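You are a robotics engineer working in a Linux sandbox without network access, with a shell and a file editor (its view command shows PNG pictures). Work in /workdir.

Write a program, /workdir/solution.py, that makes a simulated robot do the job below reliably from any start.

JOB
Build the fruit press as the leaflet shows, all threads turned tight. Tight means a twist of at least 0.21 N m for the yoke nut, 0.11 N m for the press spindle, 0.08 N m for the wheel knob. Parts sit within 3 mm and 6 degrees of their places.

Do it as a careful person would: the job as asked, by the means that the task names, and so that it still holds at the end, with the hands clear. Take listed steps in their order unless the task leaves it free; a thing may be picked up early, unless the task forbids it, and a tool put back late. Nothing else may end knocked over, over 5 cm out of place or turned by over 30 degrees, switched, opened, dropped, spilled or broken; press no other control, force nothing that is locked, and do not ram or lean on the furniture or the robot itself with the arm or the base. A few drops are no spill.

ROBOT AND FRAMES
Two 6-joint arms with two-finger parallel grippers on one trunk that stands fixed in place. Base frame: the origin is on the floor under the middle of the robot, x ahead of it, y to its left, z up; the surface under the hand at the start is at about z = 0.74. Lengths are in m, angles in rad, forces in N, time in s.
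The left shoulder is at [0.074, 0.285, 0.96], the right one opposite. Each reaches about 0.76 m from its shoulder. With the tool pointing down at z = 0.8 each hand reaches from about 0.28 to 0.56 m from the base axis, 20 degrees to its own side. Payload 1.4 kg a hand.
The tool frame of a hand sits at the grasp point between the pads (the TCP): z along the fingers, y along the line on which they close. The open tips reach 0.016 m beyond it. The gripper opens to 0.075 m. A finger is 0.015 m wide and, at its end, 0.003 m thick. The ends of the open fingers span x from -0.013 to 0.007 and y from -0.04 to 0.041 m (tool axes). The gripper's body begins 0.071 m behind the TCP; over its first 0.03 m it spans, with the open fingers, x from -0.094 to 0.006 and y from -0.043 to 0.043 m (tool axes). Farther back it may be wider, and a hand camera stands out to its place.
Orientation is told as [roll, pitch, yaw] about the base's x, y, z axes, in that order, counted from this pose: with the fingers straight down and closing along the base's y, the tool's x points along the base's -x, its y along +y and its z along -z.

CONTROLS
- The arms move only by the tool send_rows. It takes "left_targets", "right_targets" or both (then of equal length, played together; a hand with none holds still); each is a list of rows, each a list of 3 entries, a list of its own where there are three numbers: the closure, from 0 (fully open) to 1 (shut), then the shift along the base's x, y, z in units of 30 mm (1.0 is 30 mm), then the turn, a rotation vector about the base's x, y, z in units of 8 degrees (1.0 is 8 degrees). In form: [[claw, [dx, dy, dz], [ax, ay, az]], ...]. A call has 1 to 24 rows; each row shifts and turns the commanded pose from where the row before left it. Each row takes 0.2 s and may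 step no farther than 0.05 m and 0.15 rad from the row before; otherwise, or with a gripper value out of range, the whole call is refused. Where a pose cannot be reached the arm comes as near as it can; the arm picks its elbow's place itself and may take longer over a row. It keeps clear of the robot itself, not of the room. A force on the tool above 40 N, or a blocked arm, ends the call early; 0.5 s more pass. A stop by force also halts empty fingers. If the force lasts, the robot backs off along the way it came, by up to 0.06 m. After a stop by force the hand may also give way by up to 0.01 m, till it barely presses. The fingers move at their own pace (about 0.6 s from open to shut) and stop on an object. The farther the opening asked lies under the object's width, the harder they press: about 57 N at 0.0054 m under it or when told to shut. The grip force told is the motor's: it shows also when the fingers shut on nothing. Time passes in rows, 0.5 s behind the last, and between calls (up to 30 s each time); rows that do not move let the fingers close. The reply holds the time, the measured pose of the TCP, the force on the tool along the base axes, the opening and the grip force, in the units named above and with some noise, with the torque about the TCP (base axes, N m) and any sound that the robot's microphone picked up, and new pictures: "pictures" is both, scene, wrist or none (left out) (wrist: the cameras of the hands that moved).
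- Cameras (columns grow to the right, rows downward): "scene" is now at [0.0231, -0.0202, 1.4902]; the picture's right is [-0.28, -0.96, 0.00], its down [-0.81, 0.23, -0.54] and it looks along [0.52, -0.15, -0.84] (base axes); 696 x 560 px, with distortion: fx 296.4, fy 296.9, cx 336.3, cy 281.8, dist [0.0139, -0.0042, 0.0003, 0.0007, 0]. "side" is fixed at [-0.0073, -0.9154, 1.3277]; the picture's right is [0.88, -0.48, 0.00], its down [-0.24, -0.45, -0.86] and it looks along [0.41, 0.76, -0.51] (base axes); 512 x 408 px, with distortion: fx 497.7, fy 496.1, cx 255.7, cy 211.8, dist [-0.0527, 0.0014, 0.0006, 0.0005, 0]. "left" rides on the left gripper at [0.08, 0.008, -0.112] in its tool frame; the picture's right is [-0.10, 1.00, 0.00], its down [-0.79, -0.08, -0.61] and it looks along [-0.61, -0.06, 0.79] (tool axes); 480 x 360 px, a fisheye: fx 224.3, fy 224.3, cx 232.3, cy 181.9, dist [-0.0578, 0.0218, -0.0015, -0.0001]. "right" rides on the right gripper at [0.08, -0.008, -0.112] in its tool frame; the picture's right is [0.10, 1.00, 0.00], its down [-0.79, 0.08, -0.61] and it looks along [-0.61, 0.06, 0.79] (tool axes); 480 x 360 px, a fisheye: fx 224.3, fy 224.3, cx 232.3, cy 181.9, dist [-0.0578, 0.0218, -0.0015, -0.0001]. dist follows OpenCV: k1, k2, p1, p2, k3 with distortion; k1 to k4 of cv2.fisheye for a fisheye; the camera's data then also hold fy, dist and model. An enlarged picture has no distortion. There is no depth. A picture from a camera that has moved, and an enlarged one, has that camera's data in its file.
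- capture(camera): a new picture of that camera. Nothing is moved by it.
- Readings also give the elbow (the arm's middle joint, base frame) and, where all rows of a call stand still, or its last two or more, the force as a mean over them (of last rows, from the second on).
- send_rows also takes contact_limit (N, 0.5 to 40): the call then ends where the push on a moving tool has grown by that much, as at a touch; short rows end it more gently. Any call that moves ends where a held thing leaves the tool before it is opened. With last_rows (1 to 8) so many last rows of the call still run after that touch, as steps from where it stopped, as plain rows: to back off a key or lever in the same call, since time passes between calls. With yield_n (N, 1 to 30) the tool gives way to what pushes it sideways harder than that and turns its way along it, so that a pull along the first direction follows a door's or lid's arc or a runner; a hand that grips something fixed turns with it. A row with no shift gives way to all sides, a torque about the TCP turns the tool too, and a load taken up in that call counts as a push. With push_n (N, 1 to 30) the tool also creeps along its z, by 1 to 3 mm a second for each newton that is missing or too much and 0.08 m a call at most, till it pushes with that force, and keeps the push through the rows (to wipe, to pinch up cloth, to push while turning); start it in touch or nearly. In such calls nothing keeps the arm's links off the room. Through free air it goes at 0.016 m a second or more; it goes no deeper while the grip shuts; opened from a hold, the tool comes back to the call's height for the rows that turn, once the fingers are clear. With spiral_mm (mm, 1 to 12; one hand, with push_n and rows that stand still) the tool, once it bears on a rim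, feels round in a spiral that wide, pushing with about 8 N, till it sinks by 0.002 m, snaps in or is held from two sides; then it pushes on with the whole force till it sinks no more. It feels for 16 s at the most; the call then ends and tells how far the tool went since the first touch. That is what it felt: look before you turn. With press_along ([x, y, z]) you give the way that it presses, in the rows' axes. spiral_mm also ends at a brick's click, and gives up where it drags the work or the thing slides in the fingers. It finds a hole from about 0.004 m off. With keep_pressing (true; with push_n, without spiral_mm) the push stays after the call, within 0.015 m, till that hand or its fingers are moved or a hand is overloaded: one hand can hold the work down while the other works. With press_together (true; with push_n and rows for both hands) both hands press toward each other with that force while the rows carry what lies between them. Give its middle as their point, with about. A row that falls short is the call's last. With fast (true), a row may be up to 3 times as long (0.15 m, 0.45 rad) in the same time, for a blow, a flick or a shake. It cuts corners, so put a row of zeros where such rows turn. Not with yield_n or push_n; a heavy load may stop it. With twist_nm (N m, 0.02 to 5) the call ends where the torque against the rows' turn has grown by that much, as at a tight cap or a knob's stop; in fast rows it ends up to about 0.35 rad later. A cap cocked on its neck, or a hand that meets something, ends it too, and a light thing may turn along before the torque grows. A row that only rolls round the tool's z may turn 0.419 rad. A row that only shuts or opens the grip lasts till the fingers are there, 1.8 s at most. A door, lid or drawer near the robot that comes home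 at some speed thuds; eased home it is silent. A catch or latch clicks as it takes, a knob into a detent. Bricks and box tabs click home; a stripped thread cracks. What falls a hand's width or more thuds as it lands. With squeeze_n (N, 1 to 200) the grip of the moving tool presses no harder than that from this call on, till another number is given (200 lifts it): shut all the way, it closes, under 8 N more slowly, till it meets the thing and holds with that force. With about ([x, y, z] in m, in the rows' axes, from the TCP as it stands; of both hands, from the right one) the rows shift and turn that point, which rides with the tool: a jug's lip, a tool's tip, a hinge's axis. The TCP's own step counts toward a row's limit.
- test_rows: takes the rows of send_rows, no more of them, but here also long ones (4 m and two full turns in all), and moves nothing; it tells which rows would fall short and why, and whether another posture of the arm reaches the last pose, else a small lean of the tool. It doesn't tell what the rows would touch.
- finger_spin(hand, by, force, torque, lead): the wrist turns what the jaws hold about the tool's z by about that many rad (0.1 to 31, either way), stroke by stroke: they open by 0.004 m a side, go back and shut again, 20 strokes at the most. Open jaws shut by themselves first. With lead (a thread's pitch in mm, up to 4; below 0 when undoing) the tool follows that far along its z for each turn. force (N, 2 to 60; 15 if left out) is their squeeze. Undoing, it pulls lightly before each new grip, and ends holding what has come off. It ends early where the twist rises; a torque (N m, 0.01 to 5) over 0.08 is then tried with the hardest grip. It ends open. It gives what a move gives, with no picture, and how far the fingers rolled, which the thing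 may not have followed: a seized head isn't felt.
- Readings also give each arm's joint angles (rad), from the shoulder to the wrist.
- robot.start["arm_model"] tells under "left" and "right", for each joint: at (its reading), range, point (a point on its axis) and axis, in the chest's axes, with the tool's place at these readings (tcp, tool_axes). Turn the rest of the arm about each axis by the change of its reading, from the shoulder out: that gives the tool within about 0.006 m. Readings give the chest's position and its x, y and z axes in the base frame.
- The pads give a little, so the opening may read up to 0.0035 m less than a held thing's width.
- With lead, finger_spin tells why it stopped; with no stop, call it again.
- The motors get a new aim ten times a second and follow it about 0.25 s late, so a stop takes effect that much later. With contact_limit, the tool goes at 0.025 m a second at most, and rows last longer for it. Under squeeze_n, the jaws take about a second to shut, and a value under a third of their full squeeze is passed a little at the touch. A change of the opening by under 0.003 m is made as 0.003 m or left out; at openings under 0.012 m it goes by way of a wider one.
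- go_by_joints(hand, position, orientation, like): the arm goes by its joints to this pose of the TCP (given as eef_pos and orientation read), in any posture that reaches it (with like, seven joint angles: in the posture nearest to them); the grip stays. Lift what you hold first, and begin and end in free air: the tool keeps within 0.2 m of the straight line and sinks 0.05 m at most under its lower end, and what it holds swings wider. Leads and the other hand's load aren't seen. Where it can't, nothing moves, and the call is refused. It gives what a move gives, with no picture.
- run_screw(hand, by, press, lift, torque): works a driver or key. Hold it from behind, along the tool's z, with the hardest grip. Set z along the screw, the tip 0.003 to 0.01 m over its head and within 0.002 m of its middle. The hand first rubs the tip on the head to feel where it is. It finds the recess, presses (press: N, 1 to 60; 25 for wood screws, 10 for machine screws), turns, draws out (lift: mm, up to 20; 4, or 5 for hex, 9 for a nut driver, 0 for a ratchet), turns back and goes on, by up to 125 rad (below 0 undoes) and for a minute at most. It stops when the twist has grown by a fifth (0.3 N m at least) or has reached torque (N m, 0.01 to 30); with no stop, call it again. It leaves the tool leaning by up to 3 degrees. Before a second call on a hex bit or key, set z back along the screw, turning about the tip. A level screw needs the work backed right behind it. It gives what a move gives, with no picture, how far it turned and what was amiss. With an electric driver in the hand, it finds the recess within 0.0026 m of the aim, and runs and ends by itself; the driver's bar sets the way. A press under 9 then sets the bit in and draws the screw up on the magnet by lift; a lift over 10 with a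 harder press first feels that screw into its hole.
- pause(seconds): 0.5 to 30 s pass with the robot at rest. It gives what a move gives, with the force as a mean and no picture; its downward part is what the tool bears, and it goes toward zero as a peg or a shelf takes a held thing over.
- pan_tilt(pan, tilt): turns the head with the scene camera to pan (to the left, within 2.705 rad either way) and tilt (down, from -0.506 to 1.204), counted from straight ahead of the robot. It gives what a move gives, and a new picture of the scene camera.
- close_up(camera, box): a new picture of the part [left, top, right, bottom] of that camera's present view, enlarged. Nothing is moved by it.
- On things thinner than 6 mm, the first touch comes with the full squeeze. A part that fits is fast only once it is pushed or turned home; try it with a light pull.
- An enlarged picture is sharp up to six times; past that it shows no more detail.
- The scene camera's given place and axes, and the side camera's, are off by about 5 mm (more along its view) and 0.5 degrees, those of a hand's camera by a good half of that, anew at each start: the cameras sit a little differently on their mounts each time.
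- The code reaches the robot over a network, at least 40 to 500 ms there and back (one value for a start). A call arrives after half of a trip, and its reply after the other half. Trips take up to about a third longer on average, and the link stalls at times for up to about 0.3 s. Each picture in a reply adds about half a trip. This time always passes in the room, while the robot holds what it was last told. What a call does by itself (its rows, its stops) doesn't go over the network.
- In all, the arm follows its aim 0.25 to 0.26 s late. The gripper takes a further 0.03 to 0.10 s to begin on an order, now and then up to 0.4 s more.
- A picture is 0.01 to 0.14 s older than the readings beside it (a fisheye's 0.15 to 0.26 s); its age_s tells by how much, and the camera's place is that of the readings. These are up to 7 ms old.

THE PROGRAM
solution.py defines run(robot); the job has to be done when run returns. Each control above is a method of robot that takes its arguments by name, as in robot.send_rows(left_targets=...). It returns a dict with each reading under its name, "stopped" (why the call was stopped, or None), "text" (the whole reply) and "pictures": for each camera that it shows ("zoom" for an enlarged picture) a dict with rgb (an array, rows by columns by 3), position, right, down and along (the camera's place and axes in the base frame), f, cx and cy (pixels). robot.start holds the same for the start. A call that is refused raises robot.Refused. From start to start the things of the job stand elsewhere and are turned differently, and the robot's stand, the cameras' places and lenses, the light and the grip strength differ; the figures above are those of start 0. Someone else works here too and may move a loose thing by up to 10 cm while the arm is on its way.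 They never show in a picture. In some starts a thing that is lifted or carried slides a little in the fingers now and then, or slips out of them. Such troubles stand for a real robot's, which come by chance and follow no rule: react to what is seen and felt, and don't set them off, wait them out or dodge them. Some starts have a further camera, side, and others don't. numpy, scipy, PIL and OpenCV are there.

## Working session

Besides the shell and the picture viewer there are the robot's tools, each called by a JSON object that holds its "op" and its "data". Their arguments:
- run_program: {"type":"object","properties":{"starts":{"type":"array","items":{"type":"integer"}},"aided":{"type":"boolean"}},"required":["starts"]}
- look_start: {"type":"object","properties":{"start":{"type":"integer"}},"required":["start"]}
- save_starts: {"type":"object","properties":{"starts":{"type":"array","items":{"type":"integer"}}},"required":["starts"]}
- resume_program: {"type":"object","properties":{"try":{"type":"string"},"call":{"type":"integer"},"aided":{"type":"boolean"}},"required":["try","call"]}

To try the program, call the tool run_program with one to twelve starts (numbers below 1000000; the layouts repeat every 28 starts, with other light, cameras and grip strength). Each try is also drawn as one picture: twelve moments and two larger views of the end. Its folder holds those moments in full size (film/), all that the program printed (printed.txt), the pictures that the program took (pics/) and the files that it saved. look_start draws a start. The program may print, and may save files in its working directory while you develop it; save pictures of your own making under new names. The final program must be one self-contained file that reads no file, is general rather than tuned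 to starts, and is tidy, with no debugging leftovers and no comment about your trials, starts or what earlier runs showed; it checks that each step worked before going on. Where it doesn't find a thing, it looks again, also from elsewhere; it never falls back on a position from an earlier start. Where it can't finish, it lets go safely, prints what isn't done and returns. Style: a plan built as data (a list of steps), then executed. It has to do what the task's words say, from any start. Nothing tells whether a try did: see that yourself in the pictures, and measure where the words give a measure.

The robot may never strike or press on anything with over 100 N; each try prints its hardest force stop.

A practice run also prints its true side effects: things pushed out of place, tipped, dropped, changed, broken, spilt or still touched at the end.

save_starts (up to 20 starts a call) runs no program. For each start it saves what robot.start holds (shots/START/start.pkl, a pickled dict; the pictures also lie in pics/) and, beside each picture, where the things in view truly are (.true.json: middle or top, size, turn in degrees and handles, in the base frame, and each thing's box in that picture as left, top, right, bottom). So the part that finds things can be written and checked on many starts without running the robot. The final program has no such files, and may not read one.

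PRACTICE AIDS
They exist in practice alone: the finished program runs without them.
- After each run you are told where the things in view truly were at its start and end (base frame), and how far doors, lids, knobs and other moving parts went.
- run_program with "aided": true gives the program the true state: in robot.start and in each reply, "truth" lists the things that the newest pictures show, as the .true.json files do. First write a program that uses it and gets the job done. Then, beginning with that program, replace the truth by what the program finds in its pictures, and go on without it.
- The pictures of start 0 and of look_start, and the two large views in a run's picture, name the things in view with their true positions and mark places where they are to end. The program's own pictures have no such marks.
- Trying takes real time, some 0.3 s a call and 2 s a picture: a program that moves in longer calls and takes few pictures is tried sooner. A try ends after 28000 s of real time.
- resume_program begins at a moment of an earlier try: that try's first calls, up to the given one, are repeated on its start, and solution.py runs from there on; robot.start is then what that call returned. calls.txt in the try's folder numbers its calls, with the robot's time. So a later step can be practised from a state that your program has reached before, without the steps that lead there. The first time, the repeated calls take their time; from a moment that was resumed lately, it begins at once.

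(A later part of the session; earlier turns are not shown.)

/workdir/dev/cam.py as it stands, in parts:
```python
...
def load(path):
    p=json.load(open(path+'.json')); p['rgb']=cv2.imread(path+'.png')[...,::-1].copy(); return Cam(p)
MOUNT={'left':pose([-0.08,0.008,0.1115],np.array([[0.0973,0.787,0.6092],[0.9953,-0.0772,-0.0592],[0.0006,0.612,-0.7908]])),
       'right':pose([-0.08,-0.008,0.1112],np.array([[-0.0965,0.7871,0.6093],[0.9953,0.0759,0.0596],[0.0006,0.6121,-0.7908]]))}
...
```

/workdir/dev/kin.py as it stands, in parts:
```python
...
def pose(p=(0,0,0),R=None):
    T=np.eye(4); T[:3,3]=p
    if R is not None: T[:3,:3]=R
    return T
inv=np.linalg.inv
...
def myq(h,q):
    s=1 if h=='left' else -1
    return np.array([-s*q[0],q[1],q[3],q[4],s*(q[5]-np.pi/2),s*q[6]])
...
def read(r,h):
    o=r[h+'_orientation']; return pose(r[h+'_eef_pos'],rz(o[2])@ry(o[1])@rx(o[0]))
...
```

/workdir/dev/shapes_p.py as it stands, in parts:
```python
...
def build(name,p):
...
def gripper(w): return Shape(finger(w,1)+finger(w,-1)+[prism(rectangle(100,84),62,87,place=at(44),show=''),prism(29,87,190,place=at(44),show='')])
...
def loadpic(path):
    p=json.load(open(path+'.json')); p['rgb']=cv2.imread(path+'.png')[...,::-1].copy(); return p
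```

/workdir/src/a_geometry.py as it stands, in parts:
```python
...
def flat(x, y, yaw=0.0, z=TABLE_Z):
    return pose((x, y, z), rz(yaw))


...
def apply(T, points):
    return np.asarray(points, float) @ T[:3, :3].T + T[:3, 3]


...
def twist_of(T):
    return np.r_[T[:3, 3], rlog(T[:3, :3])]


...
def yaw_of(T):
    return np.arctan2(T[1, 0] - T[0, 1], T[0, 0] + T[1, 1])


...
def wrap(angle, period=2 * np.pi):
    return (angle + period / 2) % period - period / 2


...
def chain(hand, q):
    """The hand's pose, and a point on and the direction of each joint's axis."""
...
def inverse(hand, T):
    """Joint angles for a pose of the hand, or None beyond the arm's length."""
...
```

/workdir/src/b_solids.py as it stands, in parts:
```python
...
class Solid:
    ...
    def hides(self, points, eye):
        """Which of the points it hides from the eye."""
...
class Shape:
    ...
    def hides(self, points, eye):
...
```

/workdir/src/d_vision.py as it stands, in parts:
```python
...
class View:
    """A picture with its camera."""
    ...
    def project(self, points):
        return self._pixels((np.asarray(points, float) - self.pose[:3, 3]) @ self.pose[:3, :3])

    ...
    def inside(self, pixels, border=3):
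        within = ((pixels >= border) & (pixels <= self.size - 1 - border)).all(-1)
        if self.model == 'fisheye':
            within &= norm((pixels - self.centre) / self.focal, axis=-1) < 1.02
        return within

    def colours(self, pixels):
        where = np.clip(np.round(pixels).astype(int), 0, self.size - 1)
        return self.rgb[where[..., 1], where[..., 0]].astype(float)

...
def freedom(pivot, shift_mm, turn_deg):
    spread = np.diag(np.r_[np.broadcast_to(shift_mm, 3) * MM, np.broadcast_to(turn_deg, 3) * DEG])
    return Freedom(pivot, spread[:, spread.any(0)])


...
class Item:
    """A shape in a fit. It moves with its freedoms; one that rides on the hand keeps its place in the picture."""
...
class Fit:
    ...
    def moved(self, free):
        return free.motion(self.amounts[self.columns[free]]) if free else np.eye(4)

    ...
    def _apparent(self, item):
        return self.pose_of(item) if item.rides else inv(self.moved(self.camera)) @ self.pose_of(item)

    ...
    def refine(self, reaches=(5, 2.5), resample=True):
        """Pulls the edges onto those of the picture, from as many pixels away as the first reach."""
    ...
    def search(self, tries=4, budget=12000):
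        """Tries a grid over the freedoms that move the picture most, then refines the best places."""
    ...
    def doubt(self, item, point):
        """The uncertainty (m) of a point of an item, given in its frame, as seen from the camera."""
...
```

```bash
cd /workdir/dev; cat > truthw.py <<'E'
from shapes_p import *
import pickle
PB,OB,_=pickle.load(open('/workdir/dev/ba1.pkl','rb'))
PB['sieve']['dot']=1.5; PB['hoop']['h']=15; PB['hoop']['t']=12
SHP={n:build(n,p) for n,p in PB.items()}
def world_from_truth(tr):
    O={};k=0;st=[]
    for t in tr:
        c=t['centre']; y=np.radians(t['yaw']); n=t['name']
        if n=='press base': O['base']=('base',flat(c[0],c[1],y+0)@at(0,12.5)) if abs(wrap(y+np.pi/2))<1.5 else None
        if n=='sieve base': O['sieve']=('sieve',flat(c[0],c[1],y))
        if n=='top hoop': O['hoop']=('hoop',flat(c[0],c[1],y))
        if n=='press block': O['block']=('block',flat(c[0],c[1]))
        if n=='thrust cap': O['cap']=('cap',flat(c[0],c[1]))
        if n=='press yoke': O['yoke']=('yoke',flat(c[0],c[1],y))
        if n=='beech stave': O[f'stave{k}']=('stave',flat(c[0],c[1],y,.748)); k+=1; st.append(c); ys=y
    if k==10: O['rack']=('rack',flat(*np.mean(st,0)[:2],ys))
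    return O
if __name__=='__main__':
    mv,tr=pickle.load(open('../runs/010_start0/mv.pkl','rb')); O=world_from_truth(tr)
    for n in O: print(n,(O[n][1][:3,3]-OB[n][1][:3,3])*1000,np.degrees(yaw_of(O[n][1])),np.degrees(yaw_of(OB[n][1])))
    for s in PB: print(s,{k:round(float(v),1) for k,v in PB[s].items()})
E
python3 truthw.py
```

```text
base [ 0.2489 -0.328   0.    ] -106.0 -105.72636395348582
sieve [ 0.2425 -0.447   0.    ] 91.0 90.8859996401153
stave0 [0.2951 0.4491 0.    ] -19.0 -18.597187314488085
stave1 [-0.2368  0.6862  0.    ] -19.0 -17.877684114796377
stave2 [0.2886 0.8595 0.    ] -19.0 -17.960953043433843
stave3 [-0.2166  1.0845  0.    ] -19.0 -17.9704113766602
stave4 [0.3395 1.2552 0.    ] -19.0 -18.054374150380173
stave5 [0.105  0.2089 0.    ] -19.0 -18.913129883556614
stave6 [-0.3271  0.3524  0.    ] -19.0 -19.403259716448716
stave7 [0.1791 0.544  0.    ] -19.0 -18.147843540792362
stave8 [-0.2742  0.6521  0.    ] -19.0 -18.15572929206756
stave9 [0.1746 1.0436 0.    ] -19.0 -18.163756947582378
hoop [-0.8374 -0.294   0.    ] -122.0 -122.14855168805757
block [ 0.5188 -0.195   0.    ] 0.0 0.0012079946568671065
cap [0.2557 0.8726 0.    ] 0.0 0.0005724831851346752
yoke [0.2021 0.2145 0.    ] -99.0 -98.85318159380186
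rack [-0.4123 -0.1671  0.    ] -19.0 -18.525218308422176
base {'R': 79.8, 'Ri': 75.1, 'rim': 33.0, 'rim0': 17.0, 'floor': 21.5, 'post': 94.2, 'rp': 7.4, 'sh': 145.1, 'rs': 3.8, 'top': 172.0, 'bl': 109.4, 'bw': 28.5, 'bh': 20.8, 'lug': 64.4, 'lw': 4.4, 'll': 11.0, 'lh': 25.6}
sieve {'R': 60.6, 'd': 3.9, 'ao': 56.6, 'aoi': 55.9, 'ai': 43.0, 'aio': 44.2, 'h': 17.0, 'wh': 16.0, 'ws': 12.4, 'r1': 10.8, 'r2': 21.9, 'r3': 32.9, 'dot': 1.5}
hoop {'ao': 58.6, 'ai': 45.9, 'h': 15.0, 't': 12.0, 'sk': 53.0}
stave {'t': 7.6, 'w': 23.3, 'h': 76.0}
rack {'L': 272.4, 'W': 95.7, 'h': 23.7, 'g': 28.1, 'gw': 9.7, 'f': 8.0}
block {'R': 40.1, 'd': 13.5, 'r': 13.8, 'h': 84.0}
cap {'R': 17.1, 'h': 17.1}
yoke {'L': 214.3, 'W': 25.9, 'h': 15.7, 'rb': 12.6, 'hb': 23.8, 'rh': 8.8, 're': 4.4, 'e': 94.2}
nut {'R': 14.9, 'h': 13.6, 'r': 4.1}
knob {'R': 13.1, 'h': 14.2, 'r': 10.4}
wheel {'R': 46.3, 'Ri': 36.5, 'h': 5.7, 'sq': 15.6, 'hub': 16.1, 'hh': 9.8, 'sw': 0.0, 's0': -2.6, 's1': 8.1}
holder {'W': 61.4, 'd': 3.2, 'R': 15.8, 'h': 31.6, 'r': 6.4}
spindle {'r': 6.4, 't0': 26.9, 'rt': 6.8, 'h0': 60.9, 'h1': 81.1, 'a': 10.9, 's': 14.9, 's1': 88.2, 'rs': 3.0, 'top': 101.7}
```

```bash
cd /workdir/dev; cat > e1.py <<'E'
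from truthw import *
from cam import MOUNT
import kin,time,sys
s=int(sys.argv[1])
mv,tr=pickle.load(open(f'../runs/010_start{s}/mv.pkl','rb')); O=world_from_truth(tr)
L=pickle.load(open(f'../runs/010_start{s}/log.pkl','rb')); out=[]; last={}
for e in L:
    h=e['cam']; v=View(e['pic']); R=v.pose.copy(); hand=R@inv(MOUNT[h]); res=[]
    for guess in [np.eye(4)]+([last[h]] if h in last else []):
        v.pose=hand@guess@MOUNT[h]; items=[Item(SHP[n],T) for n,T in O.values()]; scr=[Item(gripper(.075),v.pose@inv(MOUNT[h]),rides=True)]
        F=Fit(v,items,freedom(v.pose@inv(MOUNT[h])@pose(WRIST+[0,0,.05]),0.5,3),scr).search(6,30000); T=F.moved(F.camera)@v.pose
        v.pose=T; scr=[Item(gripper(.075),v.pose@inv(MOUNT[h]),rides=True)]
        F=Fit(v,items,freedom(T,5,2),scr).refine((8,6,4,3,2,2)); res.append((F.hits.mean(),F.moved(F.camera)@T,F))
    m,T,F=max(res,key=lambda r:r[0]); E=inv(hand)@T@inv(MOUNT[h])
    if m>.5: last[h]=E
    out.append(dict(h=h,T=T,R=R,m=m,r=e['r'],cmd=e['cmd'],mv=e['mv'],n=len(F.hits),doubt=F.doubt(items[0],[0,0,0])))
    if s==0: print(h,round(m,2),len(F.hits),(twist_of(E)*np.r_[[1000]*3,[57.3]*3]).round(1))
pickle.dump(out,open(f'e1_{s}.pkl','wb')); print(s,np.array([o['m'] for o in out]).round(2))
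E
export OMP_NUM_THREADS=1 OPENBLAS_NUM_THREADS=1; time (python3 e1.py 0 & python3 e1.py 1; wait; python3 e1.py 2 & python3 e1.py 3; wait)
```

```text
left 0.67 1591 [ 1.7  9.7 -1.8  1.2  3.3  1.4]
left 0.71 1521 [-2.1  6.1 -0.8  0.1  3.6  1.4]
left 0.71 1543 [-1.8  5.4  0.2  0.   3.9  1.5]
left 0.72 1388 [-12.9   4.7  -2.9  -2.8   2.5   1.6]
left 0.73 1399 [-13.    4.8  -2.3  -2.7   2.4   1.5]
left 0.73 1335 [-12.1   2.7  -3.4  -3.    2.3   1.2]
left 0.71 1320 [-7.4 -3.9 -4.8 -3.7 -0.3  1.6]
left 0.67 1793 [-5.   7.6 -1.6 -1.1  3.4  1.6]
left 0.72 1391 [ 3.9  9.3 -1.4  1.8  3.1  1.5]
left 0.74 1333 [-9.8 -1.5 -3.5 -3.7  1.1  1.4]
left 0.74 1239 [-12.7   0.2  -3.2  -3.6   1.1   1.7]
left 0.72 1311 [-10.2  -1.9  -6.   -4.    1.2   1.3]
left 0.72 1560 [-3.7  9.6 -2.1  0.4  3.7  1.3]
left 0.73 1289 [-7.9 -3.7 -4.2 -3.8 -0.4  1.6]
left 0.72 1418 [-11.3   4.5  -1.8  -3.    2.2   1.7]
left 0.65 1752 [-7.6  4.4 -1.8 -2.3  3.1  1.4]
left 0.66 1782 [-7.3  6.6 -0.6 -2.   3.1  1.7]
left 0.65 1941 [-7.3  3.8 -1.5 -2.4  3.1  1.4]
left 0.68 1666 [-7.4  0.6 -1.5 -3.1  2.1  1.6]
left 0.7 1340 [-0.6  3.7 -0.7  1.   3.7  1.4]
left 0.71 1441 [ 5.1  8.6 -0.1  2.2  2.9  1.6]
left 0.67 1823 [-5.6  5.4 -0.3 -1.5  3.4  1.5]
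left 0.66 1849 [-5.3  8.3 -0.3 -1.3  3.2  1.8]
left 0.66 1807 [-5.9  5.5 -1.1 -1.5  3.4  1.4]
right 0.67 1947 [ 6.1 -0.8  4.5 -1.  -0.1 -0.3]
right 0.69 1597 [ 4.5 -0.8  2.9 -0.7  0.7  0. ]
right 0.64 1900 [ 4.5  0.8  2.2 -0.7 -0.7  0.1]
right 0.67 1862 [ 3.1 -0.1  2.3 -0.6 -0.6  0. ]
right 0.66 1887 [ 2.6  0.1  2.3 -0.6 -0.4  0.1]
right 0.67 1830 [ 4.6 -0.7  1.8 -0.7 -0.7 -0.3]
right 0.68 1909 [ 5.  -0.8  2.5 -0.7 -0.9 -0.1]
right 0.65 2135 [ 4.9 -0.7  3.7 -0.9 -0.3 -0.3]
right 0.69 1478 [ 2.7 -2.9  3.1 -1.   0.5 -0.2]
right 0.65 2252 [ 3.7  0.2  3.  -0.9 -0.1  0.1]
right 0.66 2248 [ 3.4  0.4  3.  -0.8 -0.1  0. ]
right 0.67 2252 [ 5.3 -0.7  1.8 -1.  -0.2 -0.3]
right 0.71 1918 [ 3.6  0.4  2.8 -0.7 -0.4  0.1]
right 0.65 1862 [ 5.4 -1.5  1.9 -1.2 -0.4 -0.3]
right 0.65 1827 [ 3.8  0.3  2.  -0.6 -0.6  0.1]
right 0.73 1158 [ 1.8 -1.6  2.5 -0.6  0.7 -0.1]
right 0.71 1163 [ 2.9 -0.6  3.2 -0.4  0.7  0.3]
right 0.74 1097 [ 2.8 -2.8  1.9 -0.7  0.9 -0.3]
right 0.68 1695 [ 4.9 -1.8  3.7 -0.9  0.3 -0.2]
right 0.68 2067 [ 2.7 -0.1  2.4 -0.7 -0.2  0.1]
right 0.65 2056 [ 5.2 -1.6  2.3 -0.9 -0.6 -0.1]
right 0.7 1416 [ 3.7 -0.3  3.9 -0.5  0.6  0. ]
right 0.68 1429 [ 3.6 -0.4  3.9 -0.5  0.6  0.1]
right 0.69 1347 [ 3.7 -2.3  3.3 -0.6  0.7 -0.3]
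0 [0.67 0.71 0.71 0.72 0.73 0.73 0.71 0.67 0.72 0.74 0.74 0.72 0.72 0.73 0.72 0.65 0.66 0.65 0.68 0.7  0.71 0.67 0.66 0.66 0.67 0.69 0.64 0.67 0.66 0.67 0.68 0.65 0.69
 0.65 0.66 0.67 0.71 0.65 0.65 0.73 0.71 0.74 0.68 0.68 0.65 0.7  0.68 0.69]
1 [0.68 0.74 0.72 0.75 0.75 0.73 0.79 0.74 0.71 0.74 0.75 0.73 0.76 0.76 0.76 0.73 0.73 0.73 0.72 0.72 0.73 0.71 0.71 0.72 0.64 0.66 0.66 0.68 0.68 0.69 0.67 0.65 0.62
 0.65 0.65 0.65 0.72 0.64 0.71 0.68 0.68 0.68 0.66 0.67 0.69 0.67 0.67 0.67]
3 [0.63 0.65 0.66 0.65 0.66 0.66 0.64 0.64 0.67 0.66 0.67 0.65 0.68 0.61 0.65 0.67 0.68 0.67 0.7  0.66 0.65 0.64 0.65 0.65 0.68 0.65 0.62 0.59 0.6  0.59 0.68 0.69 0.67
 0.66 0.66 0.65 0.66 0.65 0.67 0.68 0.68 0.69 0.66 0.67 0.65 0.65 0.66 0.67]
2 [0.7  0.71 0.71 0.72 0.72 0.7  0.7  0.71 0.72 0.68 0.69 0.68 0.74 0.72 0.75 0.74 0.73 0.74 0.73 0.71 0.69 0.73 0.7  0.72 0.65 0.66 0.68 0.67 0.67 0.66 0.64 0.64 0.59
 0.66 0.66 0.65 0.66 0.65 0.68 0.64 0.64 0.65 0.69 0.63 0.69 0.65 0.65 0.65]
real	0m57.294s
user	1m49.870s
sys	0m3.075s
```

```bash
cd /workdir/dev; cat > e2.py <<'E'
from shapes_p import *
from cam import MOUNT
import kin,pickle
U=np.r_[[1000]*3,[57.3]*3]
def jac(h,q):
    T,P,A=chain(h,q); R=T[:3,:3]
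    return np.vstack([R.T@np.cross(A,T[:3,3]-P).T,R.T@A.T])
def grav(h,q):
    T,P,A=chain(h,q)
    pts=[(P[1]+P[2])/2,(P[2]+P[3])/2,(P[3]+P[4])/2,apply(T,[.04,0,.11])]; m=[1.4,1.0,.4,.9]; first=[1,2,3,5]
    return np.array([sum(A[j]@np.cross(p-P[j],[0,0,-9.81*mm]) for p,mm,f in zip(pts,m,first) if f>=j) for j in range(6)])
def adj(T):
    R,p=T[:3,:3],T[:3,3]; K=np.array([[0,-p[2],p[1]],[p[2],0,-p[0]],[-p[1],p[0],0]]); return np.block([[R,K@R],[np.zeros((3,3)),R]])
def data(s,h):
    mv,tr=pickle.load(open(f'../runs/010_start{s}/mv.pkl','rb')); D=[]
    for o in pickle.load(open(f'e1_{s}.pkl','rb')):
        if o['h']!=h: continue
        H=o['R']@inv(MOUNT[h]); q=inverse(h,H); E=twist_of(inv(H)@o['T']@inv(MOUNT[h])); qc=inverse(h,o['cmd'][h]); qp=kin.myq(h,mv[o['mv']-1]['r'][h+'_joint angles'])
        D.append(dict(q=q,E=E,J=jac(h,q),g=grav(h,q),lag=qc-q,dir=np.tanh((q-qp)/.02),H=H,Hr=kin.read(o['r'],h)))
    return D
FE=dict(off=(lambda d:d['J'],.03),mount=(lambda d:np.eye(6)*[1,1,1,2,2,2],.003),world=(lambda d:adj(inv(d['H']))*[1,1,1,2,2,2],.002),grav=(lambda d:d['J']*(d['g']/[1,5,5,1,1,1]),.02),
 scale=(lambda d:d['J']*d['q'],.02),dirn=(lambda d:d['J']*d['dir'],.005),lag=(lambda d:d['J']*d['lag'],.5),sin=(lambda d:np.c_[d['J']*np.sin(d['q']),d['J']*np.cos(d['q'])],.01),sin2=(lambda d:np.c_[d['J']*np.sin(2*d['q']),d['J']*np.cos(2*d['q'])],.005))
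W=adj(inv(pose([0,0,-.1])))/np.r_[[.0004]*3,[.002]*3][:,None]
def fit(D,fs):
    X=np.array([np.hstack([FE[f][0](d)*FE[f][1] for f in fs]) for d in D]); Y=np.array([d['E'] for d in D]); WX=W@X; WY=Y@W.T; n=X.shape[2]
    A=np.einsum('nij,nik->jk',WX,WX)+np.eye(n); b=np.einsum('nij,ni->j',WX,WY)
    loo=np.array([Y[i]-X[i]@np.linalg.solve(A-WX[i].T@WX[i],b-WX[i].T@WY[i]) for i in range(len(D))])
    return np.linalg.solve(A,b),loo
if __name__=='__main__':
  DD={(s,h):data(s,h) for s in range(4) for h in HANDS}
  print('cam vs reading',(np.array([twist_of(inv(d['H'])@d['Hr']) for d in DD[0,'left']])*U).std(0))
  for fs in (['mount'],['off','mount'],['off','mount','world'],['off','mount','grav'],['off','mount','scale'],['off','mount','dirn'],['off','mount','lag'],['off','mount','dirn','grav'],['off','mount','dirn','scale'],['off','mount','dirn','sin'],['off','mount','dirn','grav','scale','world'],['off','mount','dirn','grav','sin','sin2','world']):
    loo=np.vstack([fit(D,fs)[1] for D in DD.values()]); print(fs,(np.sqrt((loo**2).mean(0))*U).round(2))
  fs=['off','mount','dirn','grav']
  for k,D in DD.items():
    x=fit(D,fs)[0].reshape(-1,6); print(k,'off',(x[0]*.03*57.3).round(1),'dir',(x[2]*.005*57.3).round(2),'grav',(x[3]*.02*57.3).round(1),'mount',(x[1]*.003*np.r_[[1000]*3,[114]*3]).round(1))
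E
python3 e2.py
```

```text
cam vs reading [0.4603 0.6335 0.6156 0.0935 0.0871 0.1003]
['mount'] [3.55 3.   1.59 1.42 0.76 0.58]
['off', 'mount'] [2.41 2.52 1.78 0.38 0.33 0.59]
['off', 'mount', 'world'] [2.18 2.24 1.35 0.34 0.31 0.59]
['off', 'mount', 'grav'] [2.39 2.43 1.5  0.38 0.38 0.58]
['off', 'mount', 'scale'] [2.15 2.4  1.52 0.36 0.37 0.58]
['off', 'mount', 'dirn'] [1.75 1.79 1.73 0.32 0.32 0.3 ]
['off', 'mount', 'lag'] [2.03 2.   1.71 0.34 0.35 0.32]
['off', 'mount', 'dirn', 'grav'] [1.68 1.74 1.47 0.33 0.34 0.3 ]
['off', 'mount', 'dirn', 'scale'] [1.5  1.68 1.51 0.32 0.34 0.32]
['off', 'mount', 'dirn', 'sin'] [1.52 1.75 1.59 0.35 0.36 0.32]
['off', 'mount', 'dirn', 'grav', 'scale', 'world'] [1.34 1.64 1.42 0.29 0.29 0.29]
['off', 'mount', 'dirn', 'grav', 'sin', 'sin2', 'world'] [1.36 1.7  1.49 0.3  0.3  0.3 ]
(0, 'left') off [ 1.7  3.3 -4.3  3.  -2.3  0. ] dir [-0.24 -0.07 -0.01  0.02  0.01 -0.06] grav [ 0.  -0.5  2.1 -0.3  1.6  0.2] mount [-1.  -0.3  5.9 -0.1  0.2 -0. ]
(0, 'right') off [ 0.2  0.8 -0.4  0.  -1.  -0.3] dir [-0.18 -0.13 -0.07 -0.04 -0.08 -0.02] grav [ 0.  -0.1  0.2  0.1  1.1 -0. ] mount [ 2.7  0.4  5.3  0.2  0.1 -0. ]
(1, 'left') off [-0.1  1.4 -2.4  1.3  0.8 -2.3] dir [-0.37 -0.22 -0.29 -0.26 -0.46 -0.66] grav [ 0.  -0.   0.6  1.3  0.9  2.3] mount [ 0.8 -1.2  0.8 -0.   0.1 -0.1]
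(1, 'right') off [-0.9 -3.6  4.6 -2.4  0.6 -2.5] dir [-0.12 -0.06 -0.14 -0.06 -0.18 -0.25] grav [ 0.   1.1 -2.8  1.9 -1.3  0.7] mount [ 2.6  0.4  1.6  0.2 -0.6 -0.1]
(2, 'left') off [ 0.4  2.2 -0.9  1.2  0.9 -1.5] dir [-0.41 -0.24 -0.37 -0.33 -0.63 -0.76] grav [ 0.  -0.1 -1.4  3.1  1.6  3.6] mount [-0.3 -2.   3.1 -0.2  0.4 -0.1]
(2, 'right') off [-0.4  3.4 -4.4  1.   0.8  2.7] dir [-0.36 -0.14 -0.18 -0.09 -0.34 -0.35] grav [ 0.  -1.1  3.1 -0.5  6.2  0.2] mount [-0.8 -0.9  1.9 -0.1  0.5  0.1]
(3, 'left') off [-0.5 -3.6 -2.4 -2.8 -0.4 -0.5] dir [-0.08 -0.18 -0.18 -0.04 -0.15 -0.07] grav [ 0.   0.5  6.3 -1.3 -1.9  1. ] mount [ 0.5 -0.9  3.   0.4 -0.2 -0. ]
(3, 'right') off [ 0.1 -3.8  2.2 -1.9  0.6 -2.8] dir [-0.13 -0.07 -0.03 -0.06 -0.05 -0.04] grav [ 0.   1.1 -0.4  0.6  0.7  0. ] mount [ 4.1  1.1 -3.1  0.  -0.2 -0.1]
```

```bash
cd /workdir/dev; cat > e3.py <<'E'
from e2 import *
for s,h in ((0,'left'),(1,'left'),(2,'left'),(2,'right')):
    D=data(s,h); x,loo=fit(D,['off','mount'])
    print(s,h)
    for i,d in enumerate(D):
        if i%6>=3 and i<18:
            r=d['E']-d['J']@x[:6]*.03-np.eye(6)*[1,1,1,2,2,2]@x[6:]*.003
            print(i,'dq',np.degrees(np.linalg.solve(d['J'],r)).round(2),'dir',d['dir'].round(0),'q',np.degrees(d['q']).round(1),'g',d['g'][1:].round(2))
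E
python3 e3.py
```

```text
0 left
3 dq [ 0.51 -0.46  1.12 -0.55 -0.2  -0.35] dir [-1. -1.  1. -1.  1. -1.] q [-45.1  27.4  73.8  56.6   0.6 -21.4] g [ 8.48  4.91  0.46 -0.02  0.01]
4 dq [ 0.52 -0.61  1.25 -0.61 -0.12 -0.4 ] dir [-1.  1. -1. -1. -1. -1.] q [-45.1  26.1  74.6  56.6   0.9 -21.6] g [ 8.33  4.92  0.47 -0.02  0.01]
5 dq [ 0.26 -0.41  1.12 -0.63 -0.3  -0.47] dir [ 1. -1.  1.  1.  1.  1.] q [-45.6  27.9  73.4  55.9   0.4 -22.1] g [ 8.56  4.92  0.47 -0.02  0.01]
9 dq [-0.06  1.12 -2.37  1.53 -0.28  0.02] dir [ 1.  1. -1.  1.  1. -1.] q [-35.4  41.8  50.4  62.6   0.6 -46.4] g [10.07  4.89  0.53 -0.03  0.01]
10 dq [ 0.3   0.76 -1.74  1.17 -0.26 -0.01] dir [-1.  0. -1. -1. -1. -1.] q [-34.9  41.7  49.8  63.8   1.  -46.6] g [10.04  4.87  0.52 -0.03  0.01]
11 dq [-0.05  1.59 -2.71  1.68 -0.34 -0.14] dir [ 1. -1.  1.  1.  1.  1.] q [-35.4  43.1  50.2  62.1   0.3 -47.2] g [10.21  4.9   0.52 -0.03  0.01]
15 dq [-0.11  0.53 -1.    0.66  0.06 -0.04] dir [ 1. -1.  1. -1.  0.  1.] q [-35.2  40.1  53.5  69.5   0.4  -7.6] g [ 9.73  4.73  0.34 -0.01  0.  ]
16 dq [ 0.13  0.58 -1.36  0.94  0.19  0.12] dir [-1.  1. -1. -1. -1. -1.] q [-34.8  38.5  54.6  69.1   0.7  -6.8] g [ 9.57  4.74  0.36 -0.01  0.  ]
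17 dq [-0.16  0.56 -1.13  0.73 -0.01  0.04] dir [ 1. -1.  1.  1.  1.  1.] q [-35.3  40.4  53.8  68.8   0.2  -7.4] g [ 9.78  4.74  0.35 -0.01  0.  ]
1 left
3 dq [ 0.33 -0.53  1.36 -0.82  0.11  0.27] dir [-1. -1.  1. -1.  1. -1.] q [-56.1  32.4  66.2  59.    0.5 -21.8] g [ 9.06  4.9   0.46 -0.02  0.01]
4 dq [ 0.78 -0.72  1.09 -0.02  0.45  0.22] dir [-1.  1. -1. -1. -1. -1.] q [-55.7  30.6  67.8  58.8   0.7 -22. ] g [ 8.87  4.91  0.47 -0.02  0.01]
5 dq [-0.67 -0.    0.89 -1.18 -0.06 -0.38] dir [ 1. -1.  1.  1.  1.  1.] q [-56.6  32.1  66.9  57.9   0.2 -22.3] g [ 9.04  4.92  0.48 -0.01  0.01]
9 dq [ 0.11 -0.01 -0.15  0.47  0.02 -0.77] dir [-1.  1. -1.  1. -1.  1.] q [-47.7  41.8  50.9  63.1  -0.2  58.1] g [10.07  4.89  0.51  0.03 -0.01]
10 dq [ 0.47  0.09 -0.28  0.85  0.07 -0.07] dir [-1.  0. -1. -1. -1. -1.] q [-47.4  41.9  50.7  63.8   0.   59. ] g [10.06  4.87  0.5   0.03 -0.01]
11 dq [-0.59  0.49 -0.7  -0.42 -0.84 -0.52] dir [ 1. -1.  1.  1.  1.  1.] q [-47.8  42.7  51.6  63.   -0.8  57.9] g [10.15  4.88  0.48  0.03 -0.01]
15 dq [ 0.29  0.04 -0.14  0.34  0.14 -1.21] dir [-1.  1. -1.  1. -0.  1.] q [-46.5  38.3  55.1  68.    0.6  -7.5] g [ 9.58  4.76  0.38 -0.01  0.  ]
16 dq [ 0.23 -0.41  0.53  0.45  0.45  0.25] dir [-1.  1. -1. -1. -1. -1.] q [-46.6  39.   54.1  68.9   0.8  -7.1] g [ 9.64  4.74  0.37 -0.01  0.  ]
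17 dq [-0.43  0.36 -0.57  0.01 -0.32 -0.3 ] dir [ 1. -0.  1.  1.  1.  1.] q [-47.2  40.8  53.5  68.2   0.2  -7.4] g [ 9.82  4.75  0.36 -0.01  0.  ]
2 left
3 dq [ 0.54  0.41 -0.31  0.46  0.03  1.  ] dir [-1. -1.  1. -1.  1. -1.] q [-55.5  28.6  72.   57.1   0.4 -21.4] g [ 8.63  4.91  0.46 -0.02  0.01]
4 dq [ 0.91 -0.75  1.32  0.19  0.77  0.38] dir [-1.  1. -1. -1. -1. -1.] q [-55.6  26.9  73.2  57.    0.8 -21.5] g [ 8.44  4.92  0.47 -0.02  0.01]
5 dq [-0.59 -0.03  0.66 -1.11  0.01 -0.28] dir [ 1. -0.  1.  1.  1.  1.] q [-55.9  29.2  71.5  56.6   0.1 -22.3] g [ 8.71  4.92  0.47 -0.01  0.01]
9 dq [ 0.52  1.04 -1.49  0.75  0.03 -0.55] dir [-1. -1.  1. -1. -0.  1.] q [-44.4  16.4  89.9  51.5   0.2  11.9] g [ 7.1   4.91  0.46  0.01 -0.  ]
10 dq [ 0.54 -0.43  0.71  0.36  0.75  0.6 ] dir [-1.  1. -1. -1. -1. -1.] q [-44.3  14.6  91.   51.5   0.2  12.4] g [ 6.88  4.92  0.47  0.01 -0.  ]
11 dq [-0.58  0.28  0.11 -1.1  -0.64 -0.79] dir [ 1. -1.  1.  1.  1.  1.] q [-45.2  16.6  88.9  51.8  -0.1  12. ] g [ 7.14  4.92  0.47  0.01 -0.  ]
15 dq [ 0.42  0.41 -0.59 -0.02 -0.47  1.78] dir [-1. -1.  1. -1.  1. -1.] q [-43.4  21.7  82.9  57.9   0.9 -65.1] g [ 7.71  4.83  0.37 -0.04  0.01]
16 dq [ 0.54 -0.06 -0.32  0.67  0.06  0.31] dir [-1.  1. -1. -1. -1. -1.] q [-43.4  20.1  84.2  57.4   1.2 -65.2] g [ 7.51  4.85  0.39 -0.04  0.01]
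17 dq [-0.11  0.93 -1.33  0.54 -0.34 -0.16] dir [ 1. -1.  1.  1.  1.  1.] q [-43.9  21.7  83.2  56.8   0.6 -65.5] g [ 7.72  4.85  0.39 -0.04  0.01]
2 right
3 dq [-0.7   0.26 -0.01 -0.08  0.26  0.96] dir [ 1. -1. -1.  1.  0. -1.] q [ 14.9 -15.3 117.   67.2  -0.5   7.5] g [ 2.61  4.67  0.21  0.01 -0.  ]
4 dq [-0.23  0.01  0.17  0.24  0.59  0.79] dir [-1.  1. -1. -1. -1. -1.] q [ 16.1 -16.2 116.6  68.4  -0.2   7. ] g [ 2.5   4.66  0.22  0.01 -0.  ]
5 dq [-1.12  0.69 -0.41 -0.16  0.05  0.28] dir [ 1. -1.  1.  1.  1.  1.] q [ 15.6 -15.5 115.6  67.6  -0.8   6.3] g [ 2.6   4.69  0.24  0.01 -0.  ]
9 dq [ 1.08 -0.38  0.52 -0.24 -0.31 -0.75] dir [-1.  1. -1. -1.  0.  1.] q [ -9.5 -16.7 121.   59.3   0.7 -55.3] g [ 2.57  4.8   0.35 -0.03  0.01]
10 dq [ 0.91 -0.41  0.91 -0.5  -0.22 -0.58] dir [-1.  1. -1. -1. -1. -1.] q [ -9.7 -17.2 121.2  59.8   1.1 -54.8] g [ 2.5   4.79  0.34 -0.04  0.01]
11 dq [ 0.58 -0.07  0.57 -0.66 -0.43 -0.79] dir [ 1. -1.  1.  1.  1.  1.] q [ -9.9 -16.2 119.6  59.3   0.5 -55.7] g [ 2.65  4.82  0.37 -0.03  0.01]
15 dq [ 0.42  0.51 -0.56  0.35  0.01  0.13] dir [-1.  1. -1. -1.  0. -1.] q [  0.6 -12.6 116.9  62.6   0.2 -33.4] g [ 3.02  4.72  0.26 -0.02  0.  ]
16 dq [ 0.15  0.22 -0.13  0.25  0.43  0.34] dir [-1.  1. -1. -1. -1. -1.] q [  0.9 -12.8 116.7  63.2   0.6 -33.9] g [ 2.99  4.72  0.26 -0.02  0.  ]
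17 dq [-0.3   0.54 -0.58 -0.09 -0.32 -0.41] dir [ 1. -1.  1.  1.  1.  1.] q [ -0.  -11.7 115.9  62.    0.1 -34.1] g [ 3.16  4.74  0.28 -0.02  0.  ]
```

```bash
cd /workdir
python3 - <<'E'
import glob,json,mont
fs=[sorted(glob.glob(f'runs/008_start{s}/pics/*_scene.png'))[-1] for s in range(12)]
import cv2,numpy as np
ims=[cv2.imread(f)[110:450,40:640] for f in fs]
cv2.imwrite('v/a.png',np.vstack([np.hstack(ims[i:i+3]) for i in range(0,12,3)]))
for f in sorted(glob.glob('runs/004_start0/pics/*zoom.json'))[:8]:
    j=json.load(open(f)); print({k:v for k,v in j.items() if k not in('position','right','down','along')})
E
grep -n "handbox\|boxat" -r runs/004_start0/*.py 2>/dev/null | head; ls runs/004_start0 runs/008_start0/pics
```

```text
{'f': 214.0, 'cx': 257.4, 'cy': 381.1, 'age_s': 0.21}
{'f': 213.4, 'cx': 264.2, 'cy': 382.6, 'age_s': 0.215}
{'f': 213.7, 'cx': 260.3, 'cy': 381.7, 'age_s': 0.218}
{'f': 214.0, 'cx': 256.6, 'cy': 380.9, 'age_s': 0.216}
{'f': 519.1, 'cx': 260.3, 'cy': 496.9, 'age_s': 0.235}
{'f': 652.6, 'cx': 260.1, 'cy': 502.0, 'age_s': 0.228}
{'f': 642.1, 'cx': 262.1, 'cy': 520.8, 'age_s': 0.222}
{'f': 288.7, 'cx': 257.2, 'cy': 406.4, 'age_s': 0.219}
9:        for z in zooms: D.pic(h,handbox(D,h,target,z) if z else None,tag)
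runs/004_start0:
calls.txt
film
film.png
log.pkl
pics
printed.txt
solution.py

runs/008_start0/pics:
000_left.json
000_left.png
000_right.json
000_right.png
000_scene.json
000_scene.png
000_side.json
000_side.png
004_scene.json
004_scene.png
005_zoom.json
005_zoom.png
006_zoom.json
006_zoom.png
```

View /workdir/v/a.png

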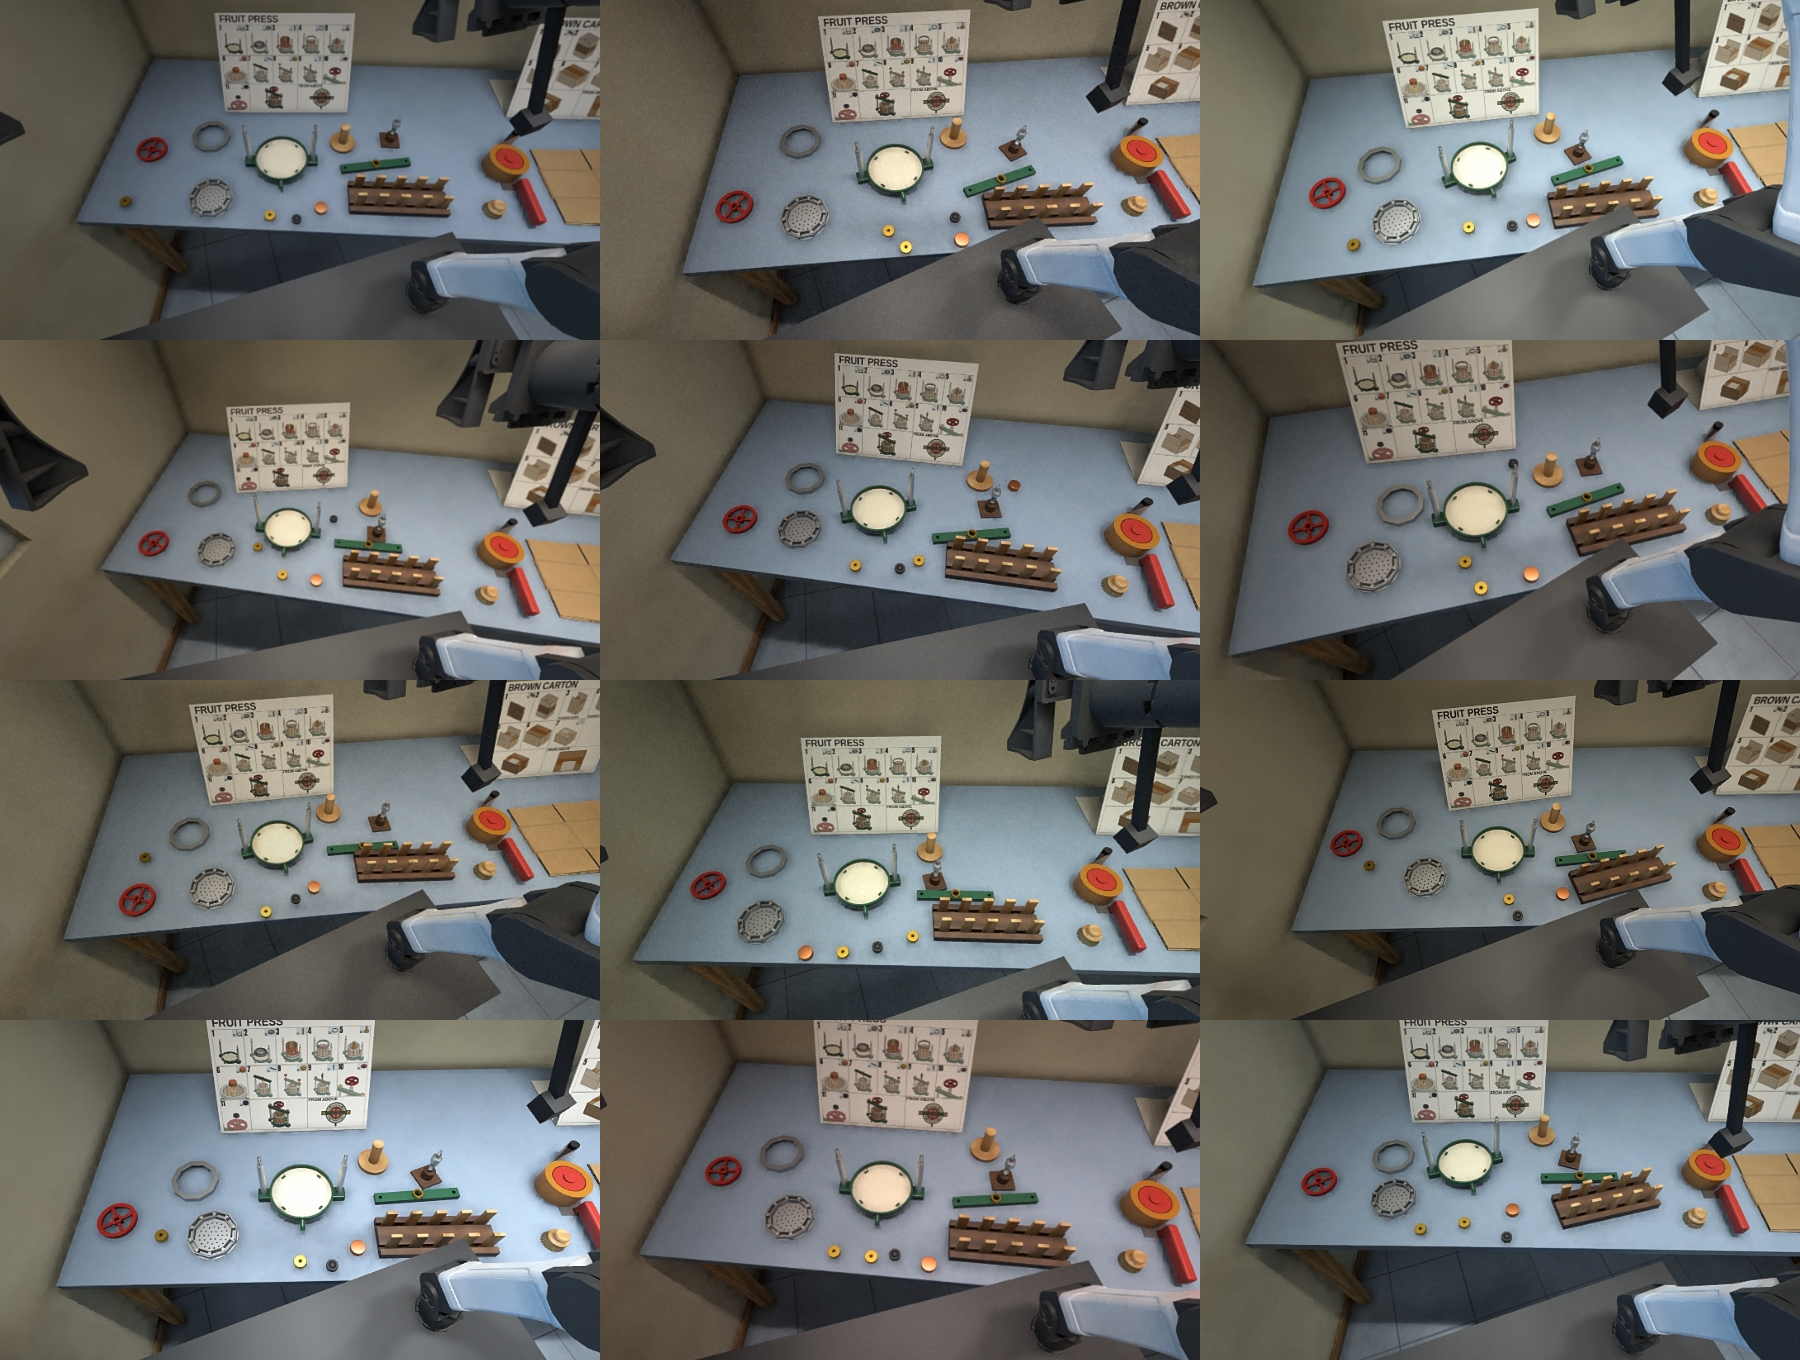

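```bash
cd /workdir/dev; cat > c1.py <<'E'
from truthw import *
import glob
def truth(s): 
    t=json.load(open(glob.glob(f'../shots/{s}/pics/*scene.true.json')[0])); return t if isinstance(t,list) else t['things']
S=700; img=np.full((S,S*2,3),255,'uint8'); stats={}
for s in range(12):
    O=world_from_truth(truth(s))
    if s==0: O.update({k:OB[k] for k in('nut1','nut2','knob','wheel','holder','spindle')})
    vs=[View(loadpic(f[:-4])) for f in sorted(glob.glob(f'../runs/008_start{s}/pics/*zoom.png'))]
    allpx=np.vstack([v.rgb[::4,::4].reshape(-1,3) for v in vs]).astype(float)+2
    ch=np.log(allpx[:,[0,2]]/allpx[:,[1]]); blue=(ch[:,1]-ch[:,0]>.15)&(allpx[:,1]>60); tc=np.median(ch[blue],0); tl=np.median(allpx[blue,1]); print(s,'table',tc,tl,ch[blue].std(0),blue.mean())
    for v in vs:
        items={n:Item(SHP[k],T,(freedom(T,(2,2,0),(0,0,1)),)) for n,(k,T) in O.items()}
        F=Fit(v,list(items.values()),freedom(v.pose,5,.5)).search()
        for n,it in items.items():
            if it.seen<20: continue
            T=F._apparent(it); eye=apply(inv(T),v.pose[:3,3]); rng=np.random.default_rng(0)
            P=it.shape.centre+rng.uniform(-1,1,(3000,3))*it.shape.radius*[1,1,0]; P=P+(P-eye)*.5
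            P=P[it.shape.hides(P,eye)]; px=v.project(apply(T,P)); px=px[v.inside(px)]; c=v.colours(px)+2
            stats.setdefault(O[n][0],[]).append(np.c_[np.log(c[:,[0,2]]/c[:,[1]])-tc,np.log(c[:,1]/tl)][:300])
for k,v in stats.items():
    v=np.vstack(v); print(k,'a',np.percentile(v[:,0],[10,30,50,70,90]).round(2),'b',np.percentile(v[:,1],[10,30,50,70,90]).round(2),'l',np.percentile(v[:,2],[10,50,90]).round(2))
E
python3 c1.py
```

```text
0 table [-0.1178  0.1239] 118.0 [0.0582 0.0479] 0.535196054455042
1 table [-0.087   0.0829] 134.0 [0.0632 0.0545] 0.5006521561914078
2 table [-0.1218  0.0694] 159.0 [0.0588 0.0502] 0.6409676367490014
3 table [-0.5219 -0.3423] 91.0 [0.1417 0.1374] 0.006623461318985897
4 table [-0.0953  0.0858] 134.0 [0.0582 0.0497] 0.5555963153175185
5 table [-0.1501  0.1295] 120.0 [0.1501 0.1788] 0.05818456020216842
6 table [-0.1633  0.1252] 134.0 [0.1243 0.1525] 0.02794081682562974
7 table [-0.1273  0.0554] 142.0 [0.0641 0.0539] 0.5152849107361213
8 table [-0.1585  0.1282] 117.0 [0.1555 0.1986] 0.023579522295589794
9 table [-0.1252  0.1142] 158.0 [0.0677 0.0556] 0.6585554740360317
10 table [-0.4724 -0.2837] 83.0 [0.2024 0.186 ] 0.01479579359256542
11 table [-0.1264  0.0945] 146.0 [0.0613 0.051 ] 0.5883060242928181
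base a [-0.28  0.11  0.14  0.19  0.57] b [-0.37 -0.28 -0.23 -0.18  0.13] l [-0.76  0.4   0.57]
sieve a [0.09 0.11 0.12 0.19 0.56] b [-0.21 -0.14 -0.12 -0.1   0.26] l [-0.82 -0.08  0.28]
hoop a [-0.    0.11  0.13  0.2   0.55] b [-0.23 -0.17 -0.13 -0.03  0.22] l [-0.54 -0.38 -0.09]
nut a [0.21 0.31 0.34 0.35 0.41] b [-1.4  -1.12 -1.09 -0.9  -0.53] l [-0.75 -0.38  0.23]
wheel a [1.17 1.37 1.49 1.53 1.58] b [-0.4  -0.36 -0.31 -0.22 -0.07] l [-1.77 -1.51 -1.34]
stave a [0.3  0.36 0.42 0.5  0.79] b [-0.67 -0.54 -0.45 -0.37 -0.1 ] l [-1.28 -0.75  0.17]
block a [0.33 0.37 0.41 0.46 0.83] b [-0.64 -0.57 -0.53 -0.48 -0.17] l [-0.61 -0.11  0.22]
cap a [0.4  0.55 0.62 0.69 0.96] b [-0.73 -0.62 -0.53 -0.36 -0.16] l [-0.82 -0.09  0.47]
yoke a [-0.5  -0.43 -0.3  -0.05  0.34] b [-0.59 -0.42 -0.38 -0.15 -0.01] l [-1.11 -0.41 -0.01]
rack a [0.26 0.35 0.4  0.48 0.79] b [-0.57 -0.4  -0.31 -0.23  0.06] l [-1.37 -0.63 -0.2 ]
knob a [0.01 0.08 0.1  0.12 0.12] b [-0.11 -0.09 -0.09 -0.06  0.03] l [-1.51 -0.85 -0.57]
holder a [0.23 0.4  0.43 0.45 0.49] b [-0.46 -0.4  -0.34 -0.29 -0.12] l [-1.55 -0.88 -0.55]
spindle a [0.   0.03 0.09 0.12 0.45] b [-0.35 -0.12 -0.09 -0.03 -0.  ] l [-1.4  -0.33 -0.01]
```

```bash
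cd /workdir/dev; cat > c2.py <<'E'
from truthw import *
import glob
def truth(s): 
    out={}
    for f in glob.glob(f'../shots/{s}/pics/*.true.json'):
        t=json.load(open(f)); 
        for x in (t if isinstance(t,list) else t['things']): out[x['name'],tuple(x['centre'])]=x
    return list(out.values())
if __name__=='__main__':
  for s in range(20):
    tr=truth(s); st=sorted([t['centre'][:2] for t in tr if t['name']=='beech stave'],key=lambda c:np.hypot(c[0]-.06,c[1]+.3))
    g=lambda n:[t['centre'][:2] for t in tr if t['name']==n][:1]
    d=lambda c,y:round(float(np.hypot(c[0][0]-.06,c[0][1]-y)),2) if c else None
    print(s,len(st),st[:3],'base',g('press base'),d(g('press base'),-.3),'hoop',d(g('top hoop'),.3),d(g('top hoop'),-.3),'block',d(g('press block'),-.3),'cap',g('thrust cap'),d(g('thrust cap'),-.3),'yoke',d(g('press yoke'),-.3))
E
python3 c2.py
```

```text
0 10 [[0.289, -0.397], [0.306, -0.345], [0.271, -0.449]] base [[0.521, -0.126]] 0.49 hoop 0.67 0.73 block 0.49 cap [[0.349, -0.192]] 0.31 yoke 0.39
1 10 [[0.217, -0.398], [0.198, -0.449], [0.179, -0.501]] base [[0.449, -0.215]] 0.4 hoop 0.68 0.69 block 0.46 cap [[0.21, -0.287]] 0.15 yoke 0.31
2 10 [[0.207, -0.377], [0.225, -0.325], [0.189, -0.429]] base [[0.446, -0.197]] 0.4 hoop 0.59 0.65 block 0.45 cap [[0.255, -0.255]] 0.2 yoke 0.31
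3 10 [[0.275, -0.393], [0.291, -0.341], [0.259, -0.446]] base [[0.52, -0.077]] 0.51 hoop 0.7 0.85 block 0.53 cap [[0.341, -0.133]] 0.33 yoke 0.37
4 10 [[0.271, -0.381], [0.289, -0.329], [0.253, -0.433]] base [[0.532, -0.061]] 0.53 hoop 0.67 0.79 block 0.55 cap [[0.561, -0.485]] 0.53 yoke 0.36
5 10 [[0.214, -0.414], [0.198, -0.466], [0.267, -0.43]] base [[0.42, -0.23]] 0.37 hoop 0.63 0.54 block 0.41 cap [[0.224, -0.26]] 0.17 yoke 0.33
6 10 [[0.289, -0.382], [0.268, -0.433], [0.247, -0.484]] base [[0.475, -0.191]] 0.43 hoop 0.64 0.67 block 0.49 cap [[0.316, -0.231]] 0.27 yoke 0.34
7 10 [[0.277, -0.403], [0.295, -0.351], [0.258, -0.454]] base [[0.524, -0.081]] 0.51 hoop 0.67 0.81 block 0.54 cap [[0.385, 0.098]] 0.51 yoke 0.36
8 10 [[0.222, -0.365], [0.218, -0.42], [0.278, -0.37]] base [[0.424, -0.176]] 0.38 hoop 0.63 0.71 block 0.43 cap [[0.248, -0.302]] 0.19 yoke 0.29
9 10 [[0.207, -0.377], [0.225, -0.325], [0.189, -0.429]] base [[0.42, -0.18]] 0.38 hoop 0.56 0.62 block 0.42 cap [[0.252, -0.257]] 0.2 yoke 0.31
10 10 [[0.221, -0.381], [0.239, -0.329], [0.203, -0.433]] base [[0.47, -0.081]] 0.46 hoop 0.63 0.76 block 0.5 cap [[0.263, -0.146]] 0.25 yoke 0.33
11 10 [[0.358, -0.34], [0.354, -0.395], [0.35, -0.45]] base [[0.603, -0.13]] 0.57 hoop 0.7 0.75 block 0.6 cap [[0.431, -0.209]] 0.38 yoke 0.43
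12 10 [[0.446, -0.133], [0.478, -0.178], [0.51, -0.223]] base [[0.466, 0.152]] 0.61 hoop 0.36 0.73 block 0.69 cap [[0.4, -0.025]] 0.44 yoke 0.54
13 10 [[0.327, -0.367], [0.309, -0.419], [0.344, -0.314]] base [[0.57, -0.081]] 0.56 hoop 0.69 0.78 block 0.6 cap [[0.405, -0.169]] 0.37 yoke 0.42
14 10 [[0.254, -0.374], [0.252, -0.429], [0.31, -0.376]] base [[0.47, -0.181]] 0.43 hoop 0.65 0.62 block 0.49 cap [[0.255, -0.302]] 0.2 yoke 0.36
15 10 [[0.221, -0.381], [0.239, -0.329], [0.203, -0.433]] base [[0.47, -0.081]] 0.46 hoop 0.57 0.67 block 0.48 cap [[0.305, -0.134]] 0.3 yoke 0.33
16 10 [[0.329, -0.412], [0.306, -0.462], [0.352, -0.362]] base [[0.586, -0.108]] 0.56 hoop 0.71 0.84 block 0.61 cap [[0.37, -0.224]] 0.32 yoke 0.42
17 10 [[0.262, -0.336], [0.25, -0.39], [0.237, -0.443]] base [[0.477, -0.128]] 0.45 hoop 0.58 0.63 block 0.51 cap [[0.243, -0.22]] 0.2 yoke 0.33
18 10 [[0.273, -0.339], [0.259, -0.392], [0.244, -0.445]] base [[0.469, -0.177]] 0.43 hoop 0.61 0.6 block 0.52 cap [[0.301, -0.244]] 0.25 yoke 0.35
19 10 [[0.256, -0.377], [0.274, -0.325], [0.239, -0.429]] base [[0.483, -0.181]] 0.44 hoop 0.68 0.71 block 0.42 cap [[0.308, -0.25]] 0.25 yoke 0.33
```

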